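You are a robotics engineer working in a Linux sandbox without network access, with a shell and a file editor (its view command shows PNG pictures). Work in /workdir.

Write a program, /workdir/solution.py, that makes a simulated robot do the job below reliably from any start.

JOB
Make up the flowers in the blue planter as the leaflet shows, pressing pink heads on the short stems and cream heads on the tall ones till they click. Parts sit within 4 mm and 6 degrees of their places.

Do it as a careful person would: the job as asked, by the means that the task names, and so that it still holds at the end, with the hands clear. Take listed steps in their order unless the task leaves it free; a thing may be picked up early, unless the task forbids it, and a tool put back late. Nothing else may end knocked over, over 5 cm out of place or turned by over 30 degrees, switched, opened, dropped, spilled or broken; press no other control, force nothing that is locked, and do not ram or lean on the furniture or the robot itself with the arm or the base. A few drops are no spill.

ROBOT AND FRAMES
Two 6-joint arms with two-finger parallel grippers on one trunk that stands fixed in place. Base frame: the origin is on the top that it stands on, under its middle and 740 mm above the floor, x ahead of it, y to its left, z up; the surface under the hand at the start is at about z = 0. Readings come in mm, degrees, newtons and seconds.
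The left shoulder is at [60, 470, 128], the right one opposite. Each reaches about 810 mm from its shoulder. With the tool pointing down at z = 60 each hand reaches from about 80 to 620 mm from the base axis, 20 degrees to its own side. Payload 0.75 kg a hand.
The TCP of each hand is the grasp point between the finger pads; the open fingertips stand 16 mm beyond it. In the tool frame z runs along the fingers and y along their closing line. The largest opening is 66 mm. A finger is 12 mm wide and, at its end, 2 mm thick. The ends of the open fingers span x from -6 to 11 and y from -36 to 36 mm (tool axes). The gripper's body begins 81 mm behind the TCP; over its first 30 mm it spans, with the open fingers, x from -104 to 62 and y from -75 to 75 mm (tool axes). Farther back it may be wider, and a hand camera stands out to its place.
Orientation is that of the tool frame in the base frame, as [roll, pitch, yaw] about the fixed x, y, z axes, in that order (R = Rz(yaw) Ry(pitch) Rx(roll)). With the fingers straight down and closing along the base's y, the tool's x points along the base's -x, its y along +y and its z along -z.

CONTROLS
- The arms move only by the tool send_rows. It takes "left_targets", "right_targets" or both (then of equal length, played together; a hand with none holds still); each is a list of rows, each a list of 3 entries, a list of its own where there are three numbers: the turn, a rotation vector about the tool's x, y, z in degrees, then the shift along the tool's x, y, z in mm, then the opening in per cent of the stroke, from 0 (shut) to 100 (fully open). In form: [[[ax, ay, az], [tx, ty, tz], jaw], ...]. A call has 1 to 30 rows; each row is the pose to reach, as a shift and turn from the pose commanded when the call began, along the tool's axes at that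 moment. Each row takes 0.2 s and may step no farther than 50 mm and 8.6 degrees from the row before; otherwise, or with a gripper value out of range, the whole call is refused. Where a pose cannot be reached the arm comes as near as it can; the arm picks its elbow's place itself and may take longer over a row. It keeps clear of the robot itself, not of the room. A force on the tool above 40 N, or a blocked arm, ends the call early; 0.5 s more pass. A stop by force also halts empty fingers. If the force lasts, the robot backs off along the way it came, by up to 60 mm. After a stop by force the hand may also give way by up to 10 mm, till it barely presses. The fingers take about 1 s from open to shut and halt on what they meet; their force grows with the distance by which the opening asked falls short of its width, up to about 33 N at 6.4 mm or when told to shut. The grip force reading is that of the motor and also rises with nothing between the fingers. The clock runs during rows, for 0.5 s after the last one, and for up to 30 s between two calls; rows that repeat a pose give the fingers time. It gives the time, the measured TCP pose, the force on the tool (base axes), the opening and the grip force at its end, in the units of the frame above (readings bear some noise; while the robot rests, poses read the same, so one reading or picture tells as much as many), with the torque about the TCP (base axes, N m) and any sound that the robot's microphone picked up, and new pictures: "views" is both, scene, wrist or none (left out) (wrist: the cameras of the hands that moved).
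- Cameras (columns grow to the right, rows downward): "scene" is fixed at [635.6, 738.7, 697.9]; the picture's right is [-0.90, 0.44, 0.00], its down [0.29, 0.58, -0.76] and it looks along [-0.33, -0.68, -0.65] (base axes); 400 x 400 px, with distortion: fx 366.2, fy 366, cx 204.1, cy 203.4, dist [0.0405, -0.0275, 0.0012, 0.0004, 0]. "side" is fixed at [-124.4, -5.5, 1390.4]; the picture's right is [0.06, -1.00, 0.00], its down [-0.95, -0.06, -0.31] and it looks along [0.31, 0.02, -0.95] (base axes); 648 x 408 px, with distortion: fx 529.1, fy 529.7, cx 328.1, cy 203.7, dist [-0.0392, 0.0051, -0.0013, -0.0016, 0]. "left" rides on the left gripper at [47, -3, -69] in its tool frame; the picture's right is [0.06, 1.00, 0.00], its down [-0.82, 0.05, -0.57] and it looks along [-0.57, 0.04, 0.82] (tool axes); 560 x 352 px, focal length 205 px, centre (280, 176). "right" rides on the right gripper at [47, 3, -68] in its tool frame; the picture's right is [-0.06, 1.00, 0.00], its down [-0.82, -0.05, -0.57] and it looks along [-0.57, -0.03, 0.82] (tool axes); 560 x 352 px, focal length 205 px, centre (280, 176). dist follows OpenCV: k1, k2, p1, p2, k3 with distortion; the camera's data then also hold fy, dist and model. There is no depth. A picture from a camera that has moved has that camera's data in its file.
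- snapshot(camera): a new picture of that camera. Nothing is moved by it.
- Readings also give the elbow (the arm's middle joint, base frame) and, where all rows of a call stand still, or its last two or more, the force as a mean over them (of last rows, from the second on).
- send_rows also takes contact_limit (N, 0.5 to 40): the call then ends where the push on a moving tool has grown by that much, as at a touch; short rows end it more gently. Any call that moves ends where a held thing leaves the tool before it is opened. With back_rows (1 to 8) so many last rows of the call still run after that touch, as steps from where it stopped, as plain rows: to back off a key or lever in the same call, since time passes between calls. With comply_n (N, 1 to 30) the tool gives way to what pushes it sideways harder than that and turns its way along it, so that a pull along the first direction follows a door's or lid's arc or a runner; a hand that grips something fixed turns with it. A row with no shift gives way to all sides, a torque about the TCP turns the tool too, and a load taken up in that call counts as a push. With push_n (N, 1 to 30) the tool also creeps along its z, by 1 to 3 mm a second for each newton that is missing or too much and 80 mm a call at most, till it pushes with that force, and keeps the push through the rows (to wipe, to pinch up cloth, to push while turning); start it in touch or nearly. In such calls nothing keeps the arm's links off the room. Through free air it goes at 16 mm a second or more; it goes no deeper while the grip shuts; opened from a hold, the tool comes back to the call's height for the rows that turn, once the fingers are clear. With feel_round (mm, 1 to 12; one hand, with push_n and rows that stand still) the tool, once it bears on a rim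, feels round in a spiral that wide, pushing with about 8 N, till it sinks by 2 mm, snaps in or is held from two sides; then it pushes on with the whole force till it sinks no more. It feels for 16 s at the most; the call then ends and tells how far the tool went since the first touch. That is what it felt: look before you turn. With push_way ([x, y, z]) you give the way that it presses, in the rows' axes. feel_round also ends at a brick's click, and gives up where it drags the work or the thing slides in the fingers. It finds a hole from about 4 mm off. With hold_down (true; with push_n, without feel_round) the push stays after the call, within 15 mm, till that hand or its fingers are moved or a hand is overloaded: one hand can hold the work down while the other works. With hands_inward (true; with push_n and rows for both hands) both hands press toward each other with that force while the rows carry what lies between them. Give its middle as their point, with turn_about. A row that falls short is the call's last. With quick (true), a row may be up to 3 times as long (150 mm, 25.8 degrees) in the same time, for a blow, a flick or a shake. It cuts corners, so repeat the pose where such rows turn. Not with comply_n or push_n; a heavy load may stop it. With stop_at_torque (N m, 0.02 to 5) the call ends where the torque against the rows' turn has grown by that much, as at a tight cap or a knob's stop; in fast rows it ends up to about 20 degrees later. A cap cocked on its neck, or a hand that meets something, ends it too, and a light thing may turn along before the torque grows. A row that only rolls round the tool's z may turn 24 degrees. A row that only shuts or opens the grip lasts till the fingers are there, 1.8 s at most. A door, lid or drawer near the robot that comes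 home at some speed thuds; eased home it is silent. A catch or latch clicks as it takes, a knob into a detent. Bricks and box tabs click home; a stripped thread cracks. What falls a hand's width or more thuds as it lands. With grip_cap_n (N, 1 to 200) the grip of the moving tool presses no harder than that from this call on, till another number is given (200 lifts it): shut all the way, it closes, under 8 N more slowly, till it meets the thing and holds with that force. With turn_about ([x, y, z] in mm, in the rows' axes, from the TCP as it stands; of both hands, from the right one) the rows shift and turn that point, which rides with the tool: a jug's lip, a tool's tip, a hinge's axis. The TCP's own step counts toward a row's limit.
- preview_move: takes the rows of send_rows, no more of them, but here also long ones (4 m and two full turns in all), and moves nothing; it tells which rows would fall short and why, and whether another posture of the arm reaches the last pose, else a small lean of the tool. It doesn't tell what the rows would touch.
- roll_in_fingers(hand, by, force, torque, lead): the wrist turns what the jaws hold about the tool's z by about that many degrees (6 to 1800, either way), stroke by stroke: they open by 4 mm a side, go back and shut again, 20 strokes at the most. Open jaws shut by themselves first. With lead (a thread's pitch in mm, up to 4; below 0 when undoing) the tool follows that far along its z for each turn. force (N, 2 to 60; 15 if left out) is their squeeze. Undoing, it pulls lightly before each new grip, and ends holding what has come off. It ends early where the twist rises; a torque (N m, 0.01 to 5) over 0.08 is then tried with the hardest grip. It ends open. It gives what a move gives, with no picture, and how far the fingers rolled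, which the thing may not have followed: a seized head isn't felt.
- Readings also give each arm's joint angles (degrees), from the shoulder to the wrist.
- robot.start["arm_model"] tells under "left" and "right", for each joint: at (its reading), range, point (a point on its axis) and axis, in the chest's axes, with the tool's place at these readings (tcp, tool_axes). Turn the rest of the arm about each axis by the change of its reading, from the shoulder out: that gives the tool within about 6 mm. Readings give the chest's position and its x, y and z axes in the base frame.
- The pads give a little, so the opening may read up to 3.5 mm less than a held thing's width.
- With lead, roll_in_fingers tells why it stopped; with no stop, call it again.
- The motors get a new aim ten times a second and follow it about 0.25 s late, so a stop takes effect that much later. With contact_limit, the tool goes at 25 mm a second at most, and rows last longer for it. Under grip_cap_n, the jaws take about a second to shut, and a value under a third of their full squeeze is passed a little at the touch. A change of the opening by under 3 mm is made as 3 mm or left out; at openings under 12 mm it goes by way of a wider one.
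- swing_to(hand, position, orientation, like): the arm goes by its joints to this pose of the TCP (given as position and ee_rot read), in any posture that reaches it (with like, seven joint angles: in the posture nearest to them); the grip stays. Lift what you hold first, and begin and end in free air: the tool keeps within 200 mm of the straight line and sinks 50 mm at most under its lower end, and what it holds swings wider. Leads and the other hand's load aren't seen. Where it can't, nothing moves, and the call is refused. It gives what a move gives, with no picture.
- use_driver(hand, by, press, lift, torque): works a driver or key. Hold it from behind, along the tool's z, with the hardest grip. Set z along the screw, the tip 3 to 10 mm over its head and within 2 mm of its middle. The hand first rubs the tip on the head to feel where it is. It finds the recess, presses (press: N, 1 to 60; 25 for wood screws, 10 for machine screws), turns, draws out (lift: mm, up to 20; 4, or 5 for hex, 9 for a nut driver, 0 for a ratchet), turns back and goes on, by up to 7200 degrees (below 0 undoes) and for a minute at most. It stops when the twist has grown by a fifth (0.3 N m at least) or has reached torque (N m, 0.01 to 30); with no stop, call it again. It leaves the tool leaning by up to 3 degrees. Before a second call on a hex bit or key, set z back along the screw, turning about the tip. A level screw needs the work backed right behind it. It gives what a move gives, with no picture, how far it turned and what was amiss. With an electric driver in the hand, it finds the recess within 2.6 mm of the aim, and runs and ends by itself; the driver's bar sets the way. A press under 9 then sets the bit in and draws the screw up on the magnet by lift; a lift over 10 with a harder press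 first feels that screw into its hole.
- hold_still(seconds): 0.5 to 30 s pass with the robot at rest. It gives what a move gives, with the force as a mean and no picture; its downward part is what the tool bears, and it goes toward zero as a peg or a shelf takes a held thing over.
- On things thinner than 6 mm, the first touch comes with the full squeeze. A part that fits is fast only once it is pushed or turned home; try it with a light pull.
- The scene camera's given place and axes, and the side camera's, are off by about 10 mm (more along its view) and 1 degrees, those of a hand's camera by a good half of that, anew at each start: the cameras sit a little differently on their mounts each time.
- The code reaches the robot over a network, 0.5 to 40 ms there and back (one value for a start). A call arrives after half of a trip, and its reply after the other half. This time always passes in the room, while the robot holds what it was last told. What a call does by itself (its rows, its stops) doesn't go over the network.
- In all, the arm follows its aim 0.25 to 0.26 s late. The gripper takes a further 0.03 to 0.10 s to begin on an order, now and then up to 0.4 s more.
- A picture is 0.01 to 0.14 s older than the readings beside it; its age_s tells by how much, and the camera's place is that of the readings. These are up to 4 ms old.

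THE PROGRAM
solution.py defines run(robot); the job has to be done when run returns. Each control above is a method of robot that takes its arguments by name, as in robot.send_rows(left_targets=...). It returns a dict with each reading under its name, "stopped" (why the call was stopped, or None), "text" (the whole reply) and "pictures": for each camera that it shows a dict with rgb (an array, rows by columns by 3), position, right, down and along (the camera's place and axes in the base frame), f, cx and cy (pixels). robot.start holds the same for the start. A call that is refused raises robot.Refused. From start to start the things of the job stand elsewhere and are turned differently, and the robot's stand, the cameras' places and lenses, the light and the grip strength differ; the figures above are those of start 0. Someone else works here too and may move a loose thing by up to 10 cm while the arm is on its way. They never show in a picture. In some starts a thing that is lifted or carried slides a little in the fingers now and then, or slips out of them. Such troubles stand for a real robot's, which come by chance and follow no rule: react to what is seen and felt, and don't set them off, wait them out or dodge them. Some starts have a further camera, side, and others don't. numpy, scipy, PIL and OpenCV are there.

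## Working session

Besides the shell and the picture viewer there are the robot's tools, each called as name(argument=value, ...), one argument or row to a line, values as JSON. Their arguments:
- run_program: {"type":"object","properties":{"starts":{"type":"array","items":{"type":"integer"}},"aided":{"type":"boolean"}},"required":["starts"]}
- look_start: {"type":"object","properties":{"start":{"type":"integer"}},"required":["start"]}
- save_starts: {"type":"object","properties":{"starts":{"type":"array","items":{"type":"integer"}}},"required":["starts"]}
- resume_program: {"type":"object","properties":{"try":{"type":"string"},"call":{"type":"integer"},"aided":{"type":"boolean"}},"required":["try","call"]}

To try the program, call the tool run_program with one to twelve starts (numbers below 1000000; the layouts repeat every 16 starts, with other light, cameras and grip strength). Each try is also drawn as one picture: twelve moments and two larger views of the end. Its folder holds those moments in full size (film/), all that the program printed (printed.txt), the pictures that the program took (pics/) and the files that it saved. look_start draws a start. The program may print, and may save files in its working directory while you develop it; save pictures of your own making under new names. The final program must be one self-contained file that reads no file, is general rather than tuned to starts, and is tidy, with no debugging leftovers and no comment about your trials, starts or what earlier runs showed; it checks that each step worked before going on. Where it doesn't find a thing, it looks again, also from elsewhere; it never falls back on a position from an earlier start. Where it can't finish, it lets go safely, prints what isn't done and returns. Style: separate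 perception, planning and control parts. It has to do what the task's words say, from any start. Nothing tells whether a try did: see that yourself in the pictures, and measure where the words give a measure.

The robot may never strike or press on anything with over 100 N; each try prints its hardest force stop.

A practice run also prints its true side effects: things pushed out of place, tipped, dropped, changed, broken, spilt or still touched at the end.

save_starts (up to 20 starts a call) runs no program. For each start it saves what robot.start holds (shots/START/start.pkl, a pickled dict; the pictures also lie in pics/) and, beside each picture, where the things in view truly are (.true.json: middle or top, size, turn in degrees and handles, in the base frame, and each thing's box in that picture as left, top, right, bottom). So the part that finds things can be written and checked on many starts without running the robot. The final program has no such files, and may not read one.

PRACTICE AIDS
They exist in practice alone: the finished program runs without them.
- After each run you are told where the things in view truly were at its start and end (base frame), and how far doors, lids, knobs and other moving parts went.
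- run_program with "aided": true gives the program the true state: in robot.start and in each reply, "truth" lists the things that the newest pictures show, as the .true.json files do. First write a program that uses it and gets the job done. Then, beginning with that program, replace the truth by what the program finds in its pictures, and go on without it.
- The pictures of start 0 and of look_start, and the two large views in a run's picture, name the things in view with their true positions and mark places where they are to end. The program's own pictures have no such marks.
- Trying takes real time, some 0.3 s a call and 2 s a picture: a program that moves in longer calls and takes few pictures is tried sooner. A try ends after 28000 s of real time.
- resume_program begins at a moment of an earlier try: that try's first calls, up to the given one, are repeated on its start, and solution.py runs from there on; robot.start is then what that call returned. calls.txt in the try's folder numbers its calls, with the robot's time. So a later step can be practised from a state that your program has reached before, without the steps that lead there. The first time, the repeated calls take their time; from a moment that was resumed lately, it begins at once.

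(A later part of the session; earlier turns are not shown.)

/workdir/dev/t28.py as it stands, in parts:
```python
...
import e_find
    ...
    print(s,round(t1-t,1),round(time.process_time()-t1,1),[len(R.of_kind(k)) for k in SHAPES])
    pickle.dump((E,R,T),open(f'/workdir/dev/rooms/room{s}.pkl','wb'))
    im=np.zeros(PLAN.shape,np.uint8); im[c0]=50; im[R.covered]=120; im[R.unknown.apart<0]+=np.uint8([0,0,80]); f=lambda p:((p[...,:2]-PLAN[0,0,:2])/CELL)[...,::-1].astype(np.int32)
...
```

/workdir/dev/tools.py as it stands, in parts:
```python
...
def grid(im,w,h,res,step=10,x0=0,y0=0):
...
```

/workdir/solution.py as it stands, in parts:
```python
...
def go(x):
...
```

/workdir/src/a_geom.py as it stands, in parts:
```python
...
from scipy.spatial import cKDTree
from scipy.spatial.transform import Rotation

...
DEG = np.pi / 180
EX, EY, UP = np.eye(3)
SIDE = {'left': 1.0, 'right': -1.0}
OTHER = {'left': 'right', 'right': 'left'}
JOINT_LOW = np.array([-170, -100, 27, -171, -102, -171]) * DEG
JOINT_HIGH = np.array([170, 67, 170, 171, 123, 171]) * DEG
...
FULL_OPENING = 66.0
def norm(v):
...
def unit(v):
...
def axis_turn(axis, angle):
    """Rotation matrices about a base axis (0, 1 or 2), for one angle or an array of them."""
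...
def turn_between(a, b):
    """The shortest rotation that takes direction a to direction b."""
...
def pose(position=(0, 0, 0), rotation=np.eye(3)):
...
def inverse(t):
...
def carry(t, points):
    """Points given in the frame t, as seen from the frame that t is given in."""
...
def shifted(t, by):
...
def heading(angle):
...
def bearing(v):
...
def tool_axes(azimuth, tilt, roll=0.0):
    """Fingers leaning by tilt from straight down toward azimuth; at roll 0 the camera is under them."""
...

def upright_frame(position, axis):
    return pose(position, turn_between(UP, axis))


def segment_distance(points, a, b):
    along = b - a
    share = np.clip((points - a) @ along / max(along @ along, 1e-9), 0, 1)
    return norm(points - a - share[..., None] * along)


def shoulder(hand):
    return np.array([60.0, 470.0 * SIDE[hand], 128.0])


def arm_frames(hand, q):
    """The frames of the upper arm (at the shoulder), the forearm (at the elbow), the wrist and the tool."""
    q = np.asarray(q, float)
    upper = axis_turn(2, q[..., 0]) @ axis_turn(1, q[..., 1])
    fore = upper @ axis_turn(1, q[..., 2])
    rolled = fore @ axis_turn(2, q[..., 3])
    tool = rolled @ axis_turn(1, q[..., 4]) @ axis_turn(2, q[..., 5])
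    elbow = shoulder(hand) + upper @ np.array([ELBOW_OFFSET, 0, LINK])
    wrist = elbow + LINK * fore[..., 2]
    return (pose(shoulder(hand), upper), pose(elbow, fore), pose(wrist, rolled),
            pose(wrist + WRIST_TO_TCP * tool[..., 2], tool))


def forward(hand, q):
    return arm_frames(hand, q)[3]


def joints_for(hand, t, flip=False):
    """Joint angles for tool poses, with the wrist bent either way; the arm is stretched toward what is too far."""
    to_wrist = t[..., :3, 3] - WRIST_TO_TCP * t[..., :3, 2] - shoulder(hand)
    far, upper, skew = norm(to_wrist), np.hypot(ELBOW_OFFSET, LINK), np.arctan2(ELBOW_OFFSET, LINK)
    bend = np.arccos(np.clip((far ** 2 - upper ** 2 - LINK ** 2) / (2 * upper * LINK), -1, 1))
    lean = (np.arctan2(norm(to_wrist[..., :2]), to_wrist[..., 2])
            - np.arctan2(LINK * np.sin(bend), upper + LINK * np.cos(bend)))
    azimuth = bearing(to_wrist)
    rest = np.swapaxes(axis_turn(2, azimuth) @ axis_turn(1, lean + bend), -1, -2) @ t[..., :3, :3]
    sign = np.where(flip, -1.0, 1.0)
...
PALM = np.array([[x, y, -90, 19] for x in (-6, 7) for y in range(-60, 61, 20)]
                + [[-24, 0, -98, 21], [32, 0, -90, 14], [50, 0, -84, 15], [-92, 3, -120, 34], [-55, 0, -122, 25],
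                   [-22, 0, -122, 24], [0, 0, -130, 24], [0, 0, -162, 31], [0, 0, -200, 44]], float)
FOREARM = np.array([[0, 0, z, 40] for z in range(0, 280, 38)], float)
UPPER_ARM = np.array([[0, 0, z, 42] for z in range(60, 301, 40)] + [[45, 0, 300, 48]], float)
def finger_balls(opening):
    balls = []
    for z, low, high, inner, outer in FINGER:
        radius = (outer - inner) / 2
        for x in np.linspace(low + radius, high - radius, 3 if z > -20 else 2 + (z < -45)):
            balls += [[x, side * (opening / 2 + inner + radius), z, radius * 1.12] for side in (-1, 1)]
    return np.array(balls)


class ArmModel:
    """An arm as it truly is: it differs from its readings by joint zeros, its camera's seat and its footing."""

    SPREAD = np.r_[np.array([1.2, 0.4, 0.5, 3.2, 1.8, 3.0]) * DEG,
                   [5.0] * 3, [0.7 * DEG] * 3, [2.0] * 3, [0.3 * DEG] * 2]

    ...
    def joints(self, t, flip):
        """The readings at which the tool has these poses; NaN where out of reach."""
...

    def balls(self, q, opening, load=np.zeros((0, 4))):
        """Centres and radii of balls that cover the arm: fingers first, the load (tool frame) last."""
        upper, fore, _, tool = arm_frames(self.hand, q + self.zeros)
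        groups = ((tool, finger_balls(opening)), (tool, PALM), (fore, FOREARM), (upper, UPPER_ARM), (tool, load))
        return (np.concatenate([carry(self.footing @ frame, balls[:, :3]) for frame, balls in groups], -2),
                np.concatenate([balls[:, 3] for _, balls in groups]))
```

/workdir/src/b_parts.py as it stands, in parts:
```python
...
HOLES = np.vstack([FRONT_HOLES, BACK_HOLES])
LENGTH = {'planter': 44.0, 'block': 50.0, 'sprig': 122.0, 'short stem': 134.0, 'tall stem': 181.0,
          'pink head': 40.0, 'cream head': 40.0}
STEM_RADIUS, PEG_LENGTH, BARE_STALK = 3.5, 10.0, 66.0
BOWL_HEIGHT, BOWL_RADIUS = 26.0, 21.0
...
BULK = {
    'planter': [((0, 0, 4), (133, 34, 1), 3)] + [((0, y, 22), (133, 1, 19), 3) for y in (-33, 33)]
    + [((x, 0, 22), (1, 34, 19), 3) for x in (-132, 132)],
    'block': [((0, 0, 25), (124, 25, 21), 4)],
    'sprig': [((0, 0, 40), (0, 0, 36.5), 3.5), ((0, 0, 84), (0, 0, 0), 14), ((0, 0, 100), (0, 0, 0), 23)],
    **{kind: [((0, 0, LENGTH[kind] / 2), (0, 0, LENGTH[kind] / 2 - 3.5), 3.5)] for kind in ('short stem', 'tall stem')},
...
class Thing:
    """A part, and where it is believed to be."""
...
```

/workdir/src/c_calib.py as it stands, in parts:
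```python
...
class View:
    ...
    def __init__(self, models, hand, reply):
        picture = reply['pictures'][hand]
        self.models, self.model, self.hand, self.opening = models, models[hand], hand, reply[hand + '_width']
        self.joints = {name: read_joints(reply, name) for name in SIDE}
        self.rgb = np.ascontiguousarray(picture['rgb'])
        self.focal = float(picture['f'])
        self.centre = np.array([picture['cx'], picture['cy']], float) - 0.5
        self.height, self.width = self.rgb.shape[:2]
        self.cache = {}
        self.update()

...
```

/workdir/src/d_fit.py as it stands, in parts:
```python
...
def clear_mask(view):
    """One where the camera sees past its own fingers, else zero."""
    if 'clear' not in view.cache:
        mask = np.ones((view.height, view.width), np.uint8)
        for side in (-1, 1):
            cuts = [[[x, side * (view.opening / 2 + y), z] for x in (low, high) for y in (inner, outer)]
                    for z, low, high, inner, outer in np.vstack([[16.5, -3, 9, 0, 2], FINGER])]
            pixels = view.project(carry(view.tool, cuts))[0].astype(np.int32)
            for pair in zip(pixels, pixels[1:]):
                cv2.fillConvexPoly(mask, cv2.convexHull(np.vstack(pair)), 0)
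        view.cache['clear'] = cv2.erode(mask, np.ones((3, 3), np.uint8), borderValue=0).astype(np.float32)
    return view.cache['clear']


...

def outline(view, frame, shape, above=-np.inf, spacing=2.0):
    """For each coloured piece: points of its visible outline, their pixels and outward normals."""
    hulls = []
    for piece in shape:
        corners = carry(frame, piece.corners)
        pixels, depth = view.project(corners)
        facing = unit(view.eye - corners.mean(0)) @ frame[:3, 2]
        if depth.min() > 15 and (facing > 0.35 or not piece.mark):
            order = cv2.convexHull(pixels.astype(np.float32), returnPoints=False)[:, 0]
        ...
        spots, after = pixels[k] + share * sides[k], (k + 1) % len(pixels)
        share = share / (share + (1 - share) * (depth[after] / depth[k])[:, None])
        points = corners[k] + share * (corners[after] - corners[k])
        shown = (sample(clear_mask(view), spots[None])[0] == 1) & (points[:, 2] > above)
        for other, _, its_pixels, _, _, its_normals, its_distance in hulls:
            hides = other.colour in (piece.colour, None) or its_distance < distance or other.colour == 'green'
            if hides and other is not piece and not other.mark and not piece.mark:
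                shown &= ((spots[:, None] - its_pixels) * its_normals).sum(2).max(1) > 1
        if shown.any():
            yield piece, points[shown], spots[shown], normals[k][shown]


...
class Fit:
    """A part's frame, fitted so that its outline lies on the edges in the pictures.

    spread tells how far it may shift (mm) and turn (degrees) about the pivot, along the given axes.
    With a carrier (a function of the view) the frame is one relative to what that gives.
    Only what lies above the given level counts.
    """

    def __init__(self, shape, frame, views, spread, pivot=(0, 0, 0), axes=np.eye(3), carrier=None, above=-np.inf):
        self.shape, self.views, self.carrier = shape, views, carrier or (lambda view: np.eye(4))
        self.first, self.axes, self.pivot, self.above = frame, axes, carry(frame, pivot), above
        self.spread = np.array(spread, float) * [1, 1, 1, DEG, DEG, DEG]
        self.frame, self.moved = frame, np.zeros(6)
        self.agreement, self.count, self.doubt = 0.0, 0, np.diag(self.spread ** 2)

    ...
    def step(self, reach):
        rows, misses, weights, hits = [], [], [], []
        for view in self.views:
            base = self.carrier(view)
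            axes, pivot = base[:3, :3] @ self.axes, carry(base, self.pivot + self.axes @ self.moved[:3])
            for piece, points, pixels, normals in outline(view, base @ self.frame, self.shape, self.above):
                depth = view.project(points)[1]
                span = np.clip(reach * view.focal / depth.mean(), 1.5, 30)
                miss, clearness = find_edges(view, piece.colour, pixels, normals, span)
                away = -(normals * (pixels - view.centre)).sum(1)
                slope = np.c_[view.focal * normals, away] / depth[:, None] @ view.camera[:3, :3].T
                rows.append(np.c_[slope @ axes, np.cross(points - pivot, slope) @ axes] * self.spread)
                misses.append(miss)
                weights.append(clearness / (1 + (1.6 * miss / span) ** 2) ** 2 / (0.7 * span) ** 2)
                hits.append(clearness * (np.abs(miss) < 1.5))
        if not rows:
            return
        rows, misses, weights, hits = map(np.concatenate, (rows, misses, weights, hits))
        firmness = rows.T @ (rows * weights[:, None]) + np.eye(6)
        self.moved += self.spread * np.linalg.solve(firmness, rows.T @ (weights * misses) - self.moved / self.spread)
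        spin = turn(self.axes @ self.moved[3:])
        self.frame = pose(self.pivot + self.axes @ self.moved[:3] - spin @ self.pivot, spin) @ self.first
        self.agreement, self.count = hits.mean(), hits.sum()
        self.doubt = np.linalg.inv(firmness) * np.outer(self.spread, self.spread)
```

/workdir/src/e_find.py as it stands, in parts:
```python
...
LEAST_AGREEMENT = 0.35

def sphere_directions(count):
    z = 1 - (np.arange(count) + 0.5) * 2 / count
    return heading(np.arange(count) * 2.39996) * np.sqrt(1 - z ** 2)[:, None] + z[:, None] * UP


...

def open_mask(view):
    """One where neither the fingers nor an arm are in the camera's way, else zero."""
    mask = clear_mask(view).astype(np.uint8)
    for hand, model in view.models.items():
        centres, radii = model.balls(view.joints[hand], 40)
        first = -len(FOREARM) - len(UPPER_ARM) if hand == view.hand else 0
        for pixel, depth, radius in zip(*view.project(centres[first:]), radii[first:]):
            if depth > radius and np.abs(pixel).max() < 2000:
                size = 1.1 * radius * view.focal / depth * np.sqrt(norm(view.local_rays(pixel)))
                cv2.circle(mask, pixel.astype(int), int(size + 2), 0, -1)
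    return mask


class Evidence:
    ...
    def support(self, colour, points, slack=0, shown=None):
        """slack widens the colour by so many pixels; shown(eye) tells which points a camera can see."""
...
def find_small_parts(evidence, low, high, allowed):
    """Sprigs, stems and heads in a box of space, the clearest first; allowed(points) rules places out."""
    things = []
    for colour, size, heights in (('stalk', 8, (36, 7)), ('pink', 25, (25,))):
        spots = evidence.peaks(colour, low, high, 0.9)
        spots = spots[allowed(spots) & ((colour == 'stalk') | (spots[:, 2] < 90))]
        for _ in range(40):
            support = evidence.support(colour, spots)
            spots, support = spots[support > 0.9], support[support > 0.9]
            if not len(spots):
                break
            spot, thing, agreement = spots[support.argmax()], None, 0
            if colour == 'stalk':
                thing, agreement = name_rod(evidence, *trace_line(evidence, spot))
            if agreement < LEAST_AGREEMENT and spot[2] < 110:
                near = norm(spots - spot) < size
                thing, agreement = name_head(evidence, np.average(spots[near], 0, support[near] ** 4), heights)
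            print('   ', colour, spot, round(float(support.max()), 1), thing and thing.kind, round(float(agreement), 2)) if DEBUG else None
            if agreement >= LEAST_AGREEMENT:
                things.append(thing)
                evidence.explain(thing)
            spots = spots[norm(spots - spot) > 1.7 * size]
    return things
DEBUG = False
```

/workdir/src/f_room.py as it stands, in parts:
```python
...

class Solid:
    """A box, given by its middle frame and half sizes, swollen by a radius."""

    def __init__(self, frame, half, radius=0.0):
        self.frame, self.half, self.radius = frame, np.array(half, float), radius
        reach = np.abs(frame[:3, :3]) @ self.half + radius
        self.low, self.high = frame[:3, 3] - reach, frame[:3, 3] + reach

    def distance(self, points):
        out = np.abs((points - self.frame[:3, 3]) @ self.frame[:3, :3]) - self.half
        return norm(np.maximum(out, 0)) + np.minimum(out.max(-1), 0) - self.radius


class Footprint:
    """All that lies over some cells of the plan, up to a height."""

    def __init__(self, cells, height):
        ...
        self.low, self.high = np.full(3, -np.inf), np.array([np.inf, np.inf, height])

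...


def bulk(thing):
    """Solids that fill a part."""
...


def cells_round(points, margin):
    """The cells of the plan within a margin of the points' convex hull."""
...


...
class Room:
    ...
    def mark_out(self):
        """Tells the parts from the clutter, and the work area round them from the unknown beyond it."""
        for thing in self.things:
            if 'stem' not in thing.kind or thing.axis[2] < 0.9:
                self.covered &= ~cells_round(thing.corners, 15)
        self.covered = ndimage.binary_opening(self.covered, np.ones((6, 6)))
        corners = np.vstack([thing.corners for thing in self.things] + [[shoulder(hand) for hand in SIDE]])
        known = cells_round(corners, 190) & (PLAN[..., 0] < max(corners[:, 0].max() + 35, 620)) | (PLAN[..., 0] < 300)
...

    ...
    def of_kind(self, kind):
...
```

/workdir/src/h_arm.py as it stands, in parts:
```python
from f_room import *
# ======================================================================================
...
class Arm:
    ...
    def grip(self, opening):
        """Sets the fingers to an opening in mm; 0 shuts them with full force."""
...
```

View /workdir/v/a.png

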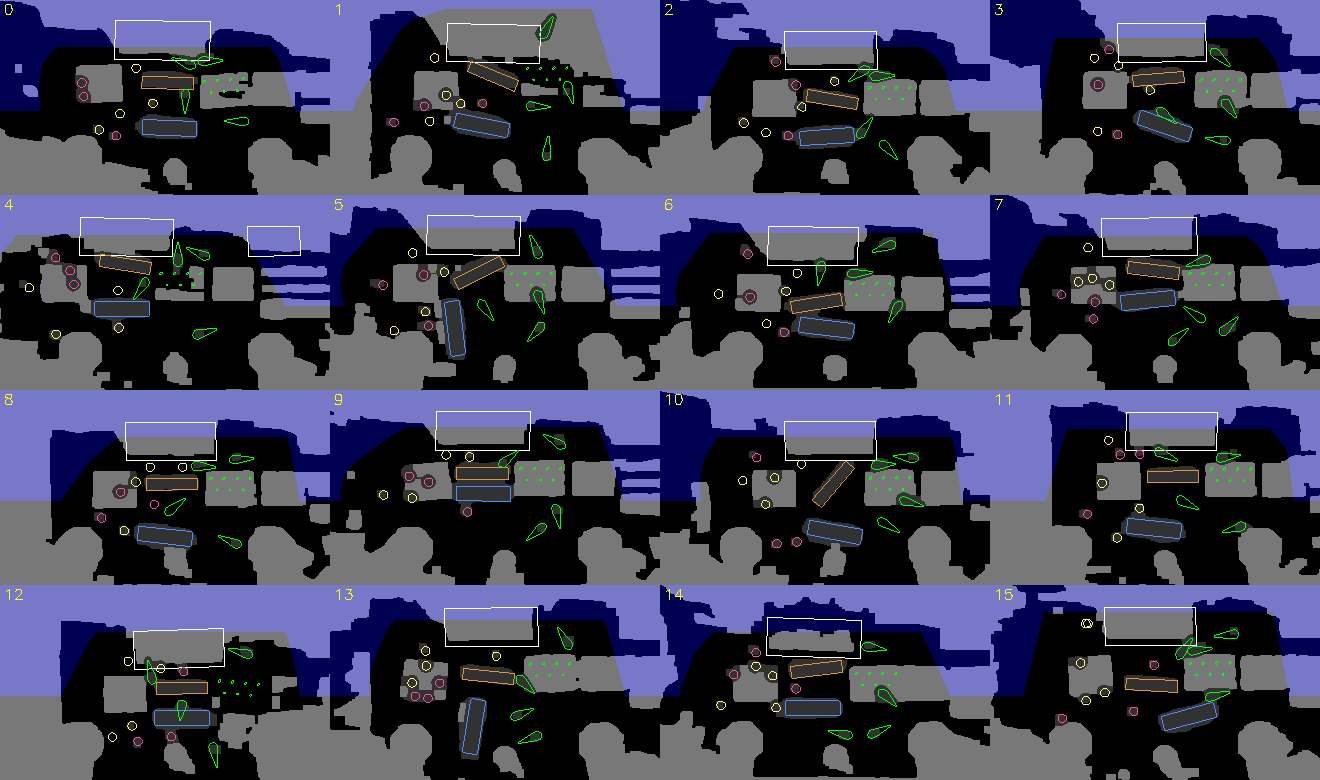

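```bash
cd /workdir && python - <<'EOF'
s=open('src/a_geom.py').read()
s=s.replace("from scipy.spatial.transform","from scipy.spatial.distance import cdist\nfrom scipy.spatial.transform")
s=s.replace('''def upright_frame(position, axis):
    return pose(position, turn_between(UP, axis))


def segment_distance(points, a, b):
    along = b - a
    share = np.clip((points - a) @ along / max(along @ along, 1e-9), 0, 1)
    return norm(points - a - share[..., None] * along)
''','''def upright_frame(position, axis):
    """A frame with its z along the axis and its y level."""
    axis = np.asarray(axis, float)
    return pose(position, axis_turn(2, bearing(axis)) @ axis_turn(1, np.arctan2(norm(axis[:2]), axis[2])))


def lattice(low, high, step):
    return np.stack(np.meshgrid(*[np.arange(a, b + 1e-6, step) for a, b in zip(low, high)], indexing='ij'), -1)


def sphere_directions(count):
    z = 1 - (np.arange(count) + 0.5) * 2 / count
    return heading(np.arange(count) * 2.39996) * np.sqrt(1 - z ** 2)[:, None] + z[:, None] * UP


class Solid:
    """A box, given by its middle frame and half sizes, swollen by a radius."""

    def __init__(self, frame, half, radius=0.0):
        self.frame, self.half, self.radius = frame, np.array(half, float), radius
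        reach = np.abs(frame[:3, :3]) @ self.half + radius
        self.low, self.high = frame[:3, 3] - reach, frame[:3, 3] + reach

    def distance(self, points):
        out = np.abs((points - self.frame[:3, 3]) @ self.frame[:3, :3]) - self.half
        return norm(np.maximum(out, 0)) + np.minimum(out.max(-1), 0) - self.radius


class Balls:
    """A solid made of balls."""

    def __init__(self, centres, radii):
        self.centres, self.radii = centres, radii
        self.low, self.high = (centres - radii[:, None]).min(0), (centres + radii[:, None]).max(0)

    def distance(self, points):
        return (cdist(points, self.centres) - self.radii).min(1)


def clearance(solids, points, horizon):
    """Each point's distance from the nearest solid, but no more than the horizon."""
    flat = points.reshape(-1, 3)
    gaps, columns = np.full(len(flat), float(horizon)), np.ascontiguousarray(flat.T)
    for solid in solids:
        near = np.flatnonzero((columns[2] < solid.high[2] + horizon) & (columns[1] < solid.high[1] + horizon)
                              & (columns[1] > solid.low[1] - horizon))
        near = near[(columns[0, near] > solid.low[0] - horizon) & (columns[0, near] < solid.high[0] + horizon)]
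        if len(near):
            gaps[near] = np.minimum(gaps[near], solid.distance(flat[near]))
    return gaps.reshape(points.shape[:-1])


def in_sight(eye, points, screens, margin=0.5):
    """Whether the lines from the points to the eye pass all the screens by a margin."""
    toward = eye - points
    along = np.minimum(3 + margin + 170 * np.linspace(0, 1.3, 50) ** 1.5, norm(toward)[..., None] - 15)
    return clearance(screens, points[..., None, :] + along[..., None] * unit(toward)[..., None, :], margin).min(-1) >= margin
''')
s=s.replace('''    return np.array(balls)
''','''    return np.array(balls)


FINGER_BALLS = len(finger_balls(0))
HAND_BALLS = FINGER_BALLS + len(PALM)
ARM_BALLS = HAND_BALLS + len(FOREARM) + len(UPPER_ARM)
NO_LOAD = np.zeros((0, 4))
''')
s=s.replace("load=np.zeros((0, 4))","load=NO_LOAD")
s+='''
    def solids(self, q, opening, load=NO_LOAD):
        centres, radii = self.balls(q, opening, load)
        cuts = [FINGER_BALLS, HAND_BALLS, HAND_BALLS + len(FOREARM), ARM_BALLS]
        return [Balls(*group) for group in zip(np.split(centres, cuts), np.split(radii, cuts)) if len(group[1])]
'''
open('src/a_geom.py','w').write(s)

s=open('src/e_find.py').read()
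a=s.index('def sphere_directions'); b=s.index('def open_mask')
s=s[:a]+s[b:]
s=s.replace("        centres, radii = model.balls(view.joints[hand], 40)\n        first = -len(FOREARM) - len(UPPER_ARM) if hand == view.hand else 0","        centres, radii = model.balls(view.joints[hand], view.openings[hand])\n        first = HAND_BALLS if hand == view.hand else 0")
s=s.replace("            print('   ', colour, spot, round(float(support.max()), 1), thing and thing.kind, round(float(agreement), 2)) if DEBUG else None\n","").replace("DEBUG = False\n","")
s=s.replace('''            if agreement >= LEAST_AGREEMENT:
                things.append(thing)
''','''            if agreement >= LEAST_AGREEMENT and not any(thing.same_as(other) for other in things):
                things.append(thing)
''')
open('src/e_find.py','w').write(s)

s=open('src/c_calib.py').read()
s=s.replace('''        self.models, self.model, self.hand, self.opening = models, models[hand], hand, reply[hand + '_width']
''','''        self.models, self.model, self.hand = models, models[hand], hand
        self.openings = {name: reply[name + '_width'] for name in SIDE}
''')
open('src/c_calib.py','w').write(s)

s=open('src/d_fit.py').read()
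s=s.replace("view.opening / 2","view.openings[view.hand] / 2")
s=s.replace('''def outline(view, frame, shape, above=-np.inf, spacing=2.0):''','''def outline(view, frame, shape, above=-np.inf, screens=(), spacing=2.0):''')
s=s.replace('''        if shown.any():
''','''        if screens and shown.any():
            shown[shown] = in_sight(view.eye, points[shown], screens)
        if shown.any():
''')
s=s.replace('''    Only what lies above the given level counts.''','''    Only what lies above the given level, and behind none of the screens (solids), counts.''')
s=s.replace('''    def __init__(self, shape, frame, views, spread, pivot=(0, 0, 0), axes=np.eye(3), carrier=None, above=-np.inf):
        self.shape, self.views, self.carrier = shape, views, carrier or (lambda view: np.eye(4))
''','''    def __init__(self, shape, frame, views, spread, pivot=(0, 0, 0), axes=np.eye(3), carrier=None,
                 above=-np.inf, screens=()):
        self.shape, self.views, self.carrier = shape, views, carrier or (lambda view: np.eye(4))
        self.screens = screens
''')
s=s.replace("self.shape, self.above):","self.shape, self.above, self.screens):")
open('src/d_fit.py','w').write(s)

s=open('src/b_parts.py').read()
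s+='''
    def same_as(self, other):
        """Whether both take up the same space."""
        return self.kind.split()[-1] == other.kind.split()[-1] and norm(self.middle - other.middle) < 25

    def solids(self):
        return [Solid(self.frame @ pose(middle), half, radius) for middle, half, radius in BULK[self.kind]]

    def balls(self):
        """Balls (x, y, z, radius) that fill it."""
        balls = []
        for middle, half, radius in BULK[self.kind]:
            spans = [np.linspace(-h, h, 1 + int(np.ceil(h / 8))) for h in half]
            balls += [[*carry(self.frame, np.add(middle, spot)), radius] for spot in itertools.product(*spans)]
        return np.array(balls)
'''
open('src/b_parts.py','w').write(s)

s=open('src/f_room.py').read()
a=s.index('class Solid'); b=s.index('class Footprint'); s=s[:a]+s[b:]
a=s.index('def bulk'); b=s.index('def cells_round'); s=s[:a]+s[b:]
s=s.replace("bulk(thing)","thing.solids()")
s=s.replace('''        for thing in self.things:
            if 'stem' not in thing.kind or thing.axis[2] < 0.9:
                self.covered &= ~cells_round(thing.corners, 15)
        self.covered = ndimage.binary_opening(self.covered, np.ones((6, 6)))
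''','''        racked = [thing for thing in self.things if 'stem' in thing.kind and thing.axis[2] > 0.9]
        for thing in self.things:
            if thing not in racked:
                self.covered &= ~cells_round(thing.corners, 15)
        self.covered = ndimage.binary_opening(self.covered, np.ones((6, 6)))
        if racked:
            self.covered |= cells_round(np.array([thing.at(0) for thing in racked]), 28)
''')
open('src/f_room.py','w').write(s)
EOF
cat > src/g_plan.py <<'EOF'
from f_room import *
# ======================================================================================
# Planning
# ======================================================================================

PARK = np.array([15, -30, 100, 0, 90, 0]) * DEG
GOOD_COST, WORST_COST = 9.0, 40.0
# Finger openings: on the way to a part, the least and the most that is read round it, and to let it go.
OPENINGS = {'block': (66, 53, 62, 66), 'sprig': (32, 2, 9, 28), 'stem': (30, 2, 9, 20), 'head': (66, 35, 46, 55)}
# The stations of a motion, as (back along the fingers, up) from the pose in which the part is gripped.
PICK_WAY = ((70, 0), (30, 0), (0, 0), (0, 25), (0, 60))
PLACE_WAY = ((0, 70), (0, 35), (0, 0), (20, 0), (50, 0))
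HANDOVER_WAY = ((60, 0), (0, 0))


def family(kind):
    return kind.split()[-1]


def mirrored(hand, q):
    """A posture of the left arm, as the same posture of either arm."""
    return q * (SIDE[hand] ** np.array([1, 0, 0, 1, 0, 1]))


def squeeze(gap, least, wanted):
    """A cost that is nothing at the wanted gap, 2 at the least one, and rises steeply below that."""
    share = np.maximum(wanted - gap, 0) / (wanted - least)
    return 2 * share ** 2 + 60 * np.maximum(share - 1, 0)


def posture_cost(q):
    """Postures near a joint's end, with a straight wrist or with a long reach are hard to steer."""
    to_limit = np.minimum(q - JOINT_LOW, JOINT_HIGH - q).min(-1)
    reach = np.sin(q[..., 1] + 0.2) + np.sin(q[..., 1] + q[..., 2])
    return squeeze(to_limit, 2 * DEG, 14 * DEG) + squeeze(np.abs(q[..., 4]), 10 * DEG, 30 * DEG) + (reach / 1.8) ** 4


def travel_cost(a, b):
    return norm((a - b) * [1, 1, 1, 0.6, 0.6, 0.4])


class Grip:
    """A way to hold a part: the tool's pose in the part's frame, and what speaks against holding and fitting so."""

    def __init__(self, tool, hold_cost=0.0, fit_cost=0.0):
        self.tool, self.hold_cost, self.fit_cost = tool, hold_cost, fit_cost


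def grips_for(kind):
    """Grips by their height on the part, the fingers' angle to it, and how far beyond the TCP it lies."""
    heights, tilts, depths = {'block': ([44], range(0, 31, 15), [12]), 'head': ([BOWL_HEIGHT], range(0, 181, 15), [4]),
                              'sprig': ([52, 20], range(55, 146, 15), [4, 10]),
                              'stem': ([LENGTH[kind] - 22, 62], range(20, 161, 15), [4, 12])}[family(kind)]
    grips = []
    for height, tilt, depth, roll in itertools.product(heights, tilts, depths, (0, np.pi)):
        axes = tool_axes(0, tilt * DEG, roll)
        fit_cost = {'block': (tilt / 25) ** 2, 'head': (tilt / 40) ** 3}.get(family(kind), 0.0)
        grips.append(Grip(pose(height * UP - axes @ [3, 0, depth], axes), 1.5 * (depth > depths[0]), fit_cost))
    return grips


def spins_for(kind):
    """The turns about its own axis that leave a part as it was."""
    return pose(rotation=axis_turn(2, np.arange(0, 360, 180 if kind == 'block' else 15) * DEG))


def stations(tools, way):
    back, up = np.transpose(way)
    return pose(tools[..., None, :3, 3] - back[:, None] * tools[..., None, :3, 2] + up[:, None] * UP,
                tools[..., None, :3, :3])


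class Motion:
    """An arm's postures at the stations of a way, with the grip that they are for."""

    def __init__(self, hand, grip, postures, cost):
        self.hand, self.grip, self.postures, self.cost = hand, grip, postures, cost


def cheapest(options):
    return min(options, key=lambda option: option.cost, default=None)


class Space:
    """The room as one arm has to mind it."""

    def __init__(self, model, room, solids):
        self.model, self.room, self.solids = model, room, solids
        self.own_base = [Solid(pose(shoulder(model.hand) * [1, 1, 0] + 70 * UP), [0, 0, 70], 96)]

    def gaps(self, q, opening, load=NO_LOAD):
        """The centres of the arm's balls, and their gaps to what is solid and to the clutter."""
        centres, radii = self.model.balls(q, opening, load)
        hard, soft = np.minimum(centres[..., 2], 90), clearance([self.room.clutter], centres, 90)
        for part, horizon, more in ((np.s_[:FINGER_BALLS], 50, self.own_base), (np.s_[ARM_BALLS:], 60, []),
                                    (np.s_[FINGER_BALLS:HAND_BALLS], 85, self.own_base),
                                    (np.s_[HAND_BALLS:ARM_BALLS], 90, [])):
            hard[..., part] = np.minimum(hard[..., part], clearance(self.solids + more, centres[..., part, :], horizon))
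        upper_arm = centres[..., ARM_BALLS - len(UPPER_ARM):ARM_BALLS:2, :]
        to_own_arm = norm(centres[..., FINGER_BALLS:HAND_BALLS, None, :] - upper_arm[..., None, :, :]).min(-1) - 60
        hard[..., FINGER_BALLS:HAND_BALLS] = np.minimum(hard[..., FINGER_BALLS:HAND_BALLS], to_own_arm)
        return centres, hard - radii, soft - radii

    def costs(self, tools, opening, now=None, keep_off=0.0):
        """Postures and costs for runs of tool poses (..., station, 4, 4), each with the better bend of the wrist."""
        q = np.stack([self.model.joints(tools, flip) for flip in (False, True)], -3)
        cost = posture_cost(q).max(-1) + 99 * (np.abs(np.diff(q, axis=-2)).max((-1, -2), initial=0) > 40 * DEG)
        if now is not None:
            cost += travel_cost(q[..., 0, :], now) * 0.4
        q = np.where((np.nan_to_num(cost[..., :1], nan=np.inf) > cost[..., 1:] + 0.3)[..., None], q[..., 1, :, :], q[..., 0, :, :])
        cost = np.where(np.isnan(q).any((-1, -2)), np.inf, np.fmin(cost[..., 0], cost[..., 1] + 0.3))
        open_runs = np.argwhere(cost < WORST_COST)
        for batch in np.array_split(open_runs, len(open_runs) // 200 + 1):
            at = tuple(batch.T)
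            _, hard, soft = self.gaps(q[at], opening)
            hard, soft = hard.min(-2) - keep_off, soft.min(-2) - keep_off
            cost[at] += (squeeze(hard[:, :FINGER_BALLS].min(1), 0.5, 9)
                         + np.minimum(squeeze(soft[:, :FINGER_BALLS].min(1), -6, 6), 4 + 9 * keep_off)
                         + squeeze(np.minimum(hard, soft)[:, FINGER_BALLS:].min(1), 4, 32))
        return q, cost

    def motions(self, frames, grips, way, opening, now=None):
        """For each grip, the best motion with the part in one of the frames."""
        tools = frames @ np.array([grip.tool for grip in grips])[:, None]
        q, cost = self.costs(stations(tools, way), opening, now)
        return [Motion(self.model.hand, grip, q[g, k], cost[g, k]) for g, (grip, k) in enumerate(zip(grips, cost.argmin(1)))]

    def waypoints(self, start, goal, chance):
        """Postures that may help to get from start to goal: raised ones, the parked one, and blends."""
        points = [start, goal]
        for q in (start, goal):
            lifted = stations(self.model.tool(q), [(0, 35), (0, 80), (0, 150), (40, 20), (60, 80)])
            points += [near for near in self.model.joints(lifted, q[4] < 0) if np.abs(near - q).max() < 1.2]
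            points += [q + angle * DEG * np.array([0, -1, 0.4, 0, 0.6 * np.cos(q[3]), 0]) for angle in (10, 22, 40)]
            points += [np.r_[q[0], PARK[1:3], q[3:]], np.r_[q[0], PARK[1:5], q[5]]]
        points = np.array(points)
        a, b = points[chance.integers(len(points), size=(2, 90))]
        blends = a + chance.random((90, 1)) * (b - a) + chance.normal(size=(90, 6)) * np.linspace(0, 0.4, 90)[:, None]
        points = np.vstack([points, blends])
        return points[np.all((points > JOINT_LOW) & (points < JOINT_HIGH), 1) | (np.arange(len(points)) < 2)]

    def route(self, start, goal, opening, load=NO_LOAD, upright=None):
        """The corners of a free way; upright is a direction in the tool frame that has to keep pointing up."""
        ends = self.gaps(np.array([start, goal]), opening, load)

        def free(q, margin):
            centres, hard, soft = self.gaps(q, opening, load)
            gain = margin / 120 * norm(centres[:, None] - ends[0]) - 1.5
            good = np.all([(gap >= np.minimum(margin, (at_ends + gain).min(1))).all(1)
                           for gap, at_ends in ((hard, ends[1]), (soft, ends[2]))], 0)
            return good if upright is None else good & ((self.model.tool(q)[:, :3, :3] @ upright)[:, 2] > 0.93)

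        for seed, margin in enumerate((30, 30, 18, 8)):
            points = self.waypoints(start, goal, np.random.default_rng(seed))
            points = points[free(points, margin) | (np.arange(len(points)) < 2)]
            lengths, checked = travel_cost(points[:, None], points) + 0.2, set()
            while len(checked) < 150:
                far, onward = dijkstra(lengths, indices=1, return_predecessors=True)
                if np.isinf(far[0]):
                    break
                way = [0]
                while way[-1] != 1:
                    way.append(onward[way[-1]])
                legs = [leg for leg in zip(way, way[1:]) if leg not in checked]
                if not legs:
                    return list(points[way[1:]])
                for a, b in legs:
                    checked.add((a, b))
                    count = 3 + int(travel_cost(points[a], points[b]) / (1.7 * DEG))
                    if not free(np.linspace(points[a], points[b], count), margin).all():
                        lengths[a, b] = lengths[b, a] = 0
                        break
        return None


class Transfer:
    """How a part gets from where it is to a goal: a pick, perhaps a handover (give, take), and a placing."""

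    def __init__(self, pick, place, handover=None):
        self.pick, self.place, self.handover = pick, place, handover
        self.cost = pick.cost + place.cost + (sum(motion.cost for motion in handover) / 2 + 4 if handover else 0)


def hand_gap_cost(kind, first, seconds):
    """How near two hands come that hold a part with these tool poses."""
    balls = np.vstack([finger_balls(OPENINGS[family(kind)][k]) for k in (0, 1)] + [PALM])
    fingers, costs = 2 * FINGER_BALLS, []
    for second in seconds:
        gaps = cdist(carry(first, balls[:, :3]), carry(second, balls[:, :3])) - balls[:, 3] - balls[:, 3:]
        costs.append(squeeze(gaps[:fingers, :fingers].min(), 3, 12) + squeeze(gaps[fingers:, fingers:].min(), 15, 55)
                     + squeeze(min(gaps[fingers:, :fingers].min(), gaps[:fingers, fingers:].min()), 8, 30))
    return np.array(costs)


class Planner:
    """Chooses hands, grips and postures."""

    def __init__(self, models, room):
        self.models, self.room = models, room

    def space(self, hand, skip=(), other_arm=None):
        """other_arm gives the other arm's solids; left out, that arm is parked."""
        if other_arm is None:
            other_arm = self.models[OTHER[hand]].solids(mirrored(OTHER[hand], PARK), 40)
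        return Space(self.models[hand], self.room, self.room.solids(skip) + other_arm)

    def picks(self, hand, thing, grips, now=None):
        frame = thing.frame if thing.kind == 'block' else upright_frame(thing.at(0), thing.axis)
        motions = self.space(hand, [thing]).motions(frame @ spins_for(thing.kind), grips, PICK_WAY,
                                                    OPENINGS[family(thing.kind)][0], now)
        for motion in motions:
            motion.cost += motion.grip.hold_cost + self.own_part_cost(thing.kind, motion.grip)
        return motions

    @staticmethod
    def own_part_cost(kind, grip):
        gaps = clearance(Thing(kind, inverse(grip.tool)).solids(), PALM[:, :3], 70) - PALM[:, 3]
        return squeeze(gaps.min(), 8, 20)

    def places(self, hand, thing, goal, grips, now=None):
        motions = self.space(hand, [thing]).motions(goal.frames, grips, PLACE_WAY, OPENINGS[family(thing.kind)][3], now)
        for motion in motions:
            motion.cost += motion.grip.fit_cost * goal.fitted
        return motions

    def handover(self, kind, skip, picks, places):
        """The best transfer by one of these picks, a handover in the air, and one of these placings."""
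        spins, pairs = spins_for(kind)[::2], []
        for pick, place in itertools.product(picks, places):
            costs = hand_gap_cost(kind, pick.grip.tool, spins @ place.grip.tool) + place.grip.hold_cost
            pairs += [(pick.cost + place.cost + costs[k], costs[k], pick, place, spins[k]) for k in costs.argsort()[:2]]
        chance = np.random.default_rng(0)
        frames = pose(chance.uniform([200, -260, 150], [430, 260, 340], (700, 3)), Rotation.random(700, chance).as_matrix())
        frames = frames @ pose(-LENGTH[kind] / 2 * UP)
        load = Thing(kind, np.eye(4)).balls()
        load_cost = squeeze(clearance(self.room.solids(skip), carry(frames, load[:, :3]), 70).min(1), 40, 70)
        opening, best = OPENINGS[family(kind)][0], None
        for total, gap_cost, pick, place, spin in sorted(pairs, key=lambda pair: pair[0])[:6]:
            if total > (best.cost - 4 if best else WORST_COST):
                break
            (q_give, give_cost), (q_take, take_cost) = (
                self.space(motion.hand, skip, []).costs(stations(frames @ tool, HANDOVER_WAY), opening, None, 15)
                for motion, tool in ((pick, pick.grip.tool), (place, spin @ place.grip.tool)))
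            cost = give_cost + take_cost + load_cost + frames[:, 2, 3] / 300
            for k in cost.argsort()[:20]:
                giver = self.models[pick.hand].solids(q_give[k, -1], opening)
                centres, radii = self.models[place.hand].balls(q_take[k, -1], opening)
                if cost[k] < WORST_COST and min((clearance(giver, centres, 99) - radii)[HAND_BALLS:].min(),
                                                (clearance(giver[2:], centres, 99) - radii).min()) > 40:
                    both = (Motion(pick.hand, pick.grip, q_give[k], cost[k]),
                            Motion(place.hand, place.grip, q_take[k], 2 * gap_cost))
                    best = cheapest([Transfer(pick, place, both)] + [best] * (best is not None))
                    break
        return best

    def transfer(self, thing, goal, picks=None):
        """The best way to bring a thing to a goal; picks may limit how it is, or gets, held. None if there is none."""
        if picks is None:
            picks = [pick for hand in SIDE for pick in self.picks(hand, thing, grips_for(thing.kind))]
        picks = sorted((pick for pick in picks if pick.cost < WORST_COST), key=lambda pick: pick.cost)
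        options = []
        for hand in SIDE:
            own = [pick for pick in picks if pick.hand == hand]
            if own:
                options += map(Transfer, own, self.places(hand, thing, goal, [pick.grip for pick in own]))
        if thing.kind != 'block' and not any(option.cost < GOOD_COST for option in options):
            for hand in {OTHER[pick.hand] for pick in picks}:
                places = [place for place in self.places(hand, thing, goal, grips_for(thing.kind))
                          if place.cost < WORST_COST and self.own_part_cost(thing.kind, place.grip) < 2]
                options.append(self.handover(thing.kind, [thing], [pick for pick in picks if pick.hand != hand][:24],
                                             sorted(places, key=lambda place: place.cost + place.grip.hold_cost)[:8]))
        return cheapest(option for option in options if option and option.cost < WORST_COST)

    def spare_places(self, thing, near):
        """Goals on bare table, clear of everything else, the roomiest near a point first."""
        spots = lattice([140, -420, 0], [520, 420, 0], 30.0).reshape(-1, 3)
        if family(thing.kind) == 'head':
            lies = [pose()]
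        elif thing.kind == 'block':
            lies = pose(rotation=axis_turn(2, np.arange(0, 180, 30) * DEG))
        else:
            lift = 24 if thing.kind == 'sprig' else 6
            lies = [upright_frame(lift * UP - way * LENGTH[thing.kind] / 2, way) for way in heading(np.arange(8) * 45 * DEG)]
        frames = (pose(spots)[:, None] @ np.array(lies)).reshape(-1, 4, 4)
        balls = Thing(thing.kind, np.eye(4)).balls()
        solids = self.room.solids([thing]) + [self.room.clutter]
        gaps = (clearance(solids, carry(frames, balls[:, :3]), 90) - balls[:, 3]).min(1)
        cost = squeeze(gaps, 12, 60) + norm(frames[:, :2, 3] - near[:2]) / 250
        while cost.min() < 5:
            frame = frames[cost.argmin()]
            yield Goal(frame @ spins_for(thing.kind), False)
            cost += 1.5 * np.exp(-(norm(frames[:, :3, 3] - frame[:3, 3]) / 100) ** 2) + 9 * (frames == frame).all((1, 2))

    def relay(self, thing, goal, picks=None):
        """A transfer to a spare place from which the thing can go on to the goal, with that place."""
        if picks is None:
            picks = [pick for hand in SIDE for pick in self.picks(hand, thing, grips_for(thing.kind))]
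        best, was = None, thing.frame
        for spare in itertools.islice(self.spare_places(thing, np.array([300.0, 0])), 5):
            first = self.transfer(thing, spare, picks)
            thing.frame = spare.frames[0]
            second = first and goal and self.transfer(thing, goal)
            thing.frame = was
            if first and (second or not goal):
                first.goal, first.cost = spare, first.cost + (second.cost if second else 0) + 3
                best = cheapest([first] + [best] * (best is not None))
                if best.cost < GOOD_COST + 4:
                    break
        return best

    def viewpoint(self, hand, points, screens, other_arm, now, ranges, slopes, earlier=()):
        """A posture from which the camera sees the points, from another side than the earlier eyes did."""
        target = points.mean(0)
        far, slope, side, roll, off = (grid.ravel() for grid in np.meshgrid(
            ranges, np.array(slopes) * DEG, np.arange(0, 360, 15) * DEG, np.arange(0, 360, 60) * DEG, [0, 14 * DEG]))
        looks = tool_axes(side, np.pi / 2 - slope, roll)
        eyes, axes = target - far[:, None] * looks[..., 2], looks @ axis_turn(1, off)
        model = self.models[hand]
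        tools = pose(eyes - axes @ model.mount[:3, 3], axes)
        cost = 2.5 * far / ranges[0] + np.abs(slope - slopes[0] * DEG) / (20 * DEG)
        for eye in earlier:
            cost += 2 / (0.05 + norm(np.cross(unit((eye - target) * [1, 1, 0.5]), unit((eyes - target) * [1, 1, 0.5]))) ** 2)
        spots, which = np.unique(eyes.round(1), axis=0, return_inverse=True)
        cost += 12 * (1 - in_sight(spots[:, None], points, screens, 2.5).mean(1))[which]
        q, more = self.space(hand, (), other_arm).costs(tools[:, None], FULL_OPENING, now, 22)
        cost += np.where(more < GOOD_COST, more, np.inf)
        return [Motion(hand, None, q[k], cost[k]) for k in cost.argsort()[:40:4] if np.isfinite(cost[k])]


class Goal:
    """Where a part is to be let go: frames that are all as good; fitted tells that it goes into or onto another."""

    def __init__(self, frames, fitted):
        self.frames, self.fitted = frames, fitted
EOF
sed -i 's/^from f_room import \*/from g_plan import */' src/h_arm.py
cat > dev/t29.py <<'EOF'
from tools import *
def slots():
    return [('block',None)]+[('sprig',k) for k in (0,2,4,6)]+[('short stem',k) for k in (1,3,5)]+[('pink head',k) for k in (1,3,5)]+[('tall stem',k) for k in range(7,11)]+[('cream head',k) for k in range(7,11)]
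for s in map(int,[a for a in sys.argv[1:] if a[0]!='-']):
    E,R,T=pickle.load(open(f'/workdir/dev/rooms/room{s}.pkl','rb')); P=Planner(E,R); placed=[]; out=[]; t0=time.process_time()
    planter=R.of_kind('planter')[0]; block=R.of_kind('block')[0]
    for kind,k in slots():
        if kind=='block': final=planter.frame@pose([0,0,8]); rel=final
        else:
            z={'pink head':124,'cream head':171}.get(kind,0); final=block.frame@pose(HOLES[k]+z*UP); rel=shifted(final,[0,0,0 if z else 24])
        goal=Goal(rel@spins_for(kind),True); best=None; t=time.process_time()
        for th in R.of_kind(kind):
            if th in placed: continue
            tr=P.transfer(th,goal); how='D' if tr and not tr.handover else 'H'
            if not tr or tr.cost>GOOD_COST+5:
                r=P.relay(th,goal)
                if r and (not tr or r.cost<tr.cost): tr=r; how='R'+'h'*bool(r.handover)
            if tr and (best is None or tr.cost<best[0].cost): best=(tr,th,how)
            if best and best[0].cost<4: break
        if not best: out.append(f'{kind[:2]}:FAIL'); th=[a for a in R.of_kind(kind) if a not in placed][0]; print('   fail',kind,th.middle,th.axis)
        else:
            tr,th,how=best; a=np.degrees(np.arccos(-tr.pick.grip.tool[2,2]))
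            out.append(f"{kind[:2]}:{tr.pick.hand[0]}{how.replace('D','')}{tr.cost:.0f}")
            if '-v' in sys.argv: print(kind,k,th.middle.round(),how,tr.pick.hand,'a',round(a),'cost',round(tr.pick.cost,1),round(tr.place.cost,1),round(tr.cost,1),(tr.pick.postures[2]/DEG).round(),(tr.place.postures[2]/DEG).round(),round(time.process_time()-t,1))
        th.frame=final; placed.append(th)
    print(s,' '.join(out),'t',round(time.process_time()-t0),flush=True)
EOF
cd dev && OMP_NUM_THREADS=1 python t28.py 0 1 2 3 4 5 6 7 > /tmp/a.txt & cd /workdir/dev && OMP_NUM_THREADS=1 python t28.py 8 9 10 11 12 13 14 15 >/tmp/b.txt; wait; cat /tmp/a.txt /tmp/b.txt | cut -d' ' -f1,4- | tr '\n' ' '; OMP_NUM_THREADS=1 python t29.py 0 -v
```

```text
0 [1, 1, 4, 3, 4, 3, 4] 1 [1, 1, 4, 3, 4, 3, 4] 2 [1, 1, 4, 3, 4, 3, 4] 3 [1, 1, 4, 3, 4, 3, 4] 4 [1, 1, 4, 3, 4, 3, 4] 5 [1, 1, 4, 3, 4, 3, 4] 6 [1, 1, 4, 3, 4, 3, 4] 7 [1, 1, 4, 3, 4, 3, 4] 8 [1, 1, 4, 3, 4, 3, 4] 9 [1, 1, 4, 3, 4, 3, 4] 10 [1, 1, 4, 3, 4, 3, 4] 11 [1, 1, 4, 3, 4, 3, 4] 12 [1, 1, 4, 3, 4, 3, 4] 13 [1, 1, 4, 3, 4, 3, 4] 14 [1, 1, 4, 3, 4, 3, 4] 15 [1, 1, 4, 3, 4, 3, 4] block None [441.  42.  29.] D left a 15 cost 0.9 1.5 2.3 [ -44.   39.   65.  -10.   66. -128.] [ -67.   17.  101.   -7.   50. -149.] 0.0
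sprig 0 [543. -37.  30.] D right a 70 cost 1.7 2.0 3.7 [ 47.  46.  65. -25.  34. -12.] [  84.   11.  139. -124.   48.  -28.] 0.5
sprig 2 [347. -46.  28.] D left a 70 cost 1.1 0.4 1.6 [-46.  48.  68. -57.  67. -10.] [ -88.   23.  116.  102.   55. -134.] 0.9
sprig 4 [ 250. -303.   27.] H right a 100 cost 0.0 0.1 4.9 [ 78.   1. 145. -61.  50.  43.] [-52.   6. 132. -98.  32. -53.] 13.6
sprig 6 [ 550. -172.   31.] H right a 100 cost 20.8 0.0 25.5 [ 28.  35.  77.  -0.  51. 112.] [ -38.    5.  147. -113.   56.  154.] 12.9
short stem 1 [ 393. -175.   75.] D right a 65 cost 0.1 0.1 0.2 [ 60.   6. 130. -99.  43. 128.] [ 84.   3. 127. -99.  35. 121.] 0.8
short stem 3 [ 398. -241.   74.] D right a 65 cost 0.0 0.2 0.3 [  49.   -3.  142. -117.   34.  138.] [ 84.  14. 111. -92.  35. 113.] 0.6
short stem 5 [ 402. -307.   75.] D right a 50 cost 0.1 0.6 0.7 [   8.   -8.  136.   73.   35. -105.] [ 78.  22.  89. -35.  24.  45.] 0.5
pink head 1 [441. 470.  34.] D left a 15 cost 0.3 0.7 1.0 [  -5.   18.  104.   13.   68. -134.] [-71.  26.  67.  -1.  74.   8.] 0.1
pink head 3 [372. 461.  34.] D left a 15 cost 0.1 0.4 0.5 [   4.   -4.  135.  -12.   39. -136.] [-71.  13.  88.   7.  68. 155.] 0.2
pink head 5 [176. 299.  23.] D left a 15 cost 0.0 0.2 0.3 [-48. -22. 154. -13.  38.  51.] [-65.   1. 103.   2.  63.  -2.] 0.2
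tall stem 7 [ 453. -207.   99.] D right a 80 cost 0.1 0.0 0.1 [  45.    4.  133. -135.   41.  151.] [  57.   -9.  142.  133.   41. -149.] 0.5
tall stem 8 [ 449. -141.   99.] D right a 50 cost 0.3 0.2 0.4 [  52.   10.  103.  -51.   40. -103.] [ 61.   3. 107.  54.  39. 103.] 0.8
tall stem 9 [ 458. -273.   99.] D right a 50 cost 0.1 0.3 0.4 [  37.   -5.  122.  -50.   28. -110.] [  82.   12.   96.  -35.   29. -133.] 0.5
tall stem 10 [ 462. -338.   99.] D right a 50 cost 0.1 0.7 0.8 [  7.  -8. 125.  56.  29. -73.] [78. 23. 77. -6. 28.  7.] 0.4
cream head 7 [338. 115.  23.] D left a 30 cost 0.4 0.9 1.3 [-39.  24. 101. -35.  57. 105.] [-76.  20.  72.   0.  60.   3.] 0.3
cream head 8 [514. 199.  24.] D left a 15 cost 0.6 0.5 1.1 [ -28.   31.   85.   -8.   52. -143.] [-77.  17.  73.   8.  79. 151.] 0.1
cream head 9 [287. 281.  23.] D left a 15 cost 0.0 0.3 0.3 [-44.  -5. 139.  12.  37. 147.] [ -68.    3.   92.   -6.   73. -153.] 0.2
cream head 10 [206. 382.  24.] D left a 15 cost 0.0 0.2 0.2 [-34. -15. 148.   4.  57.  29.] [ -62.   -9.  105.   -7.   72. -147.] 0.2
0 bl:l2 sp:r4 sp:l2 sp:rH5 sp:rH26 sh:r0 sh:r0 sh:r1 pi:l1 pi:l0 pi:l0 ta:r0 ta:r0 ta:r0 ta:r1 cr:l1 cr:l1 cr:l0 cr:l0 t 33
```

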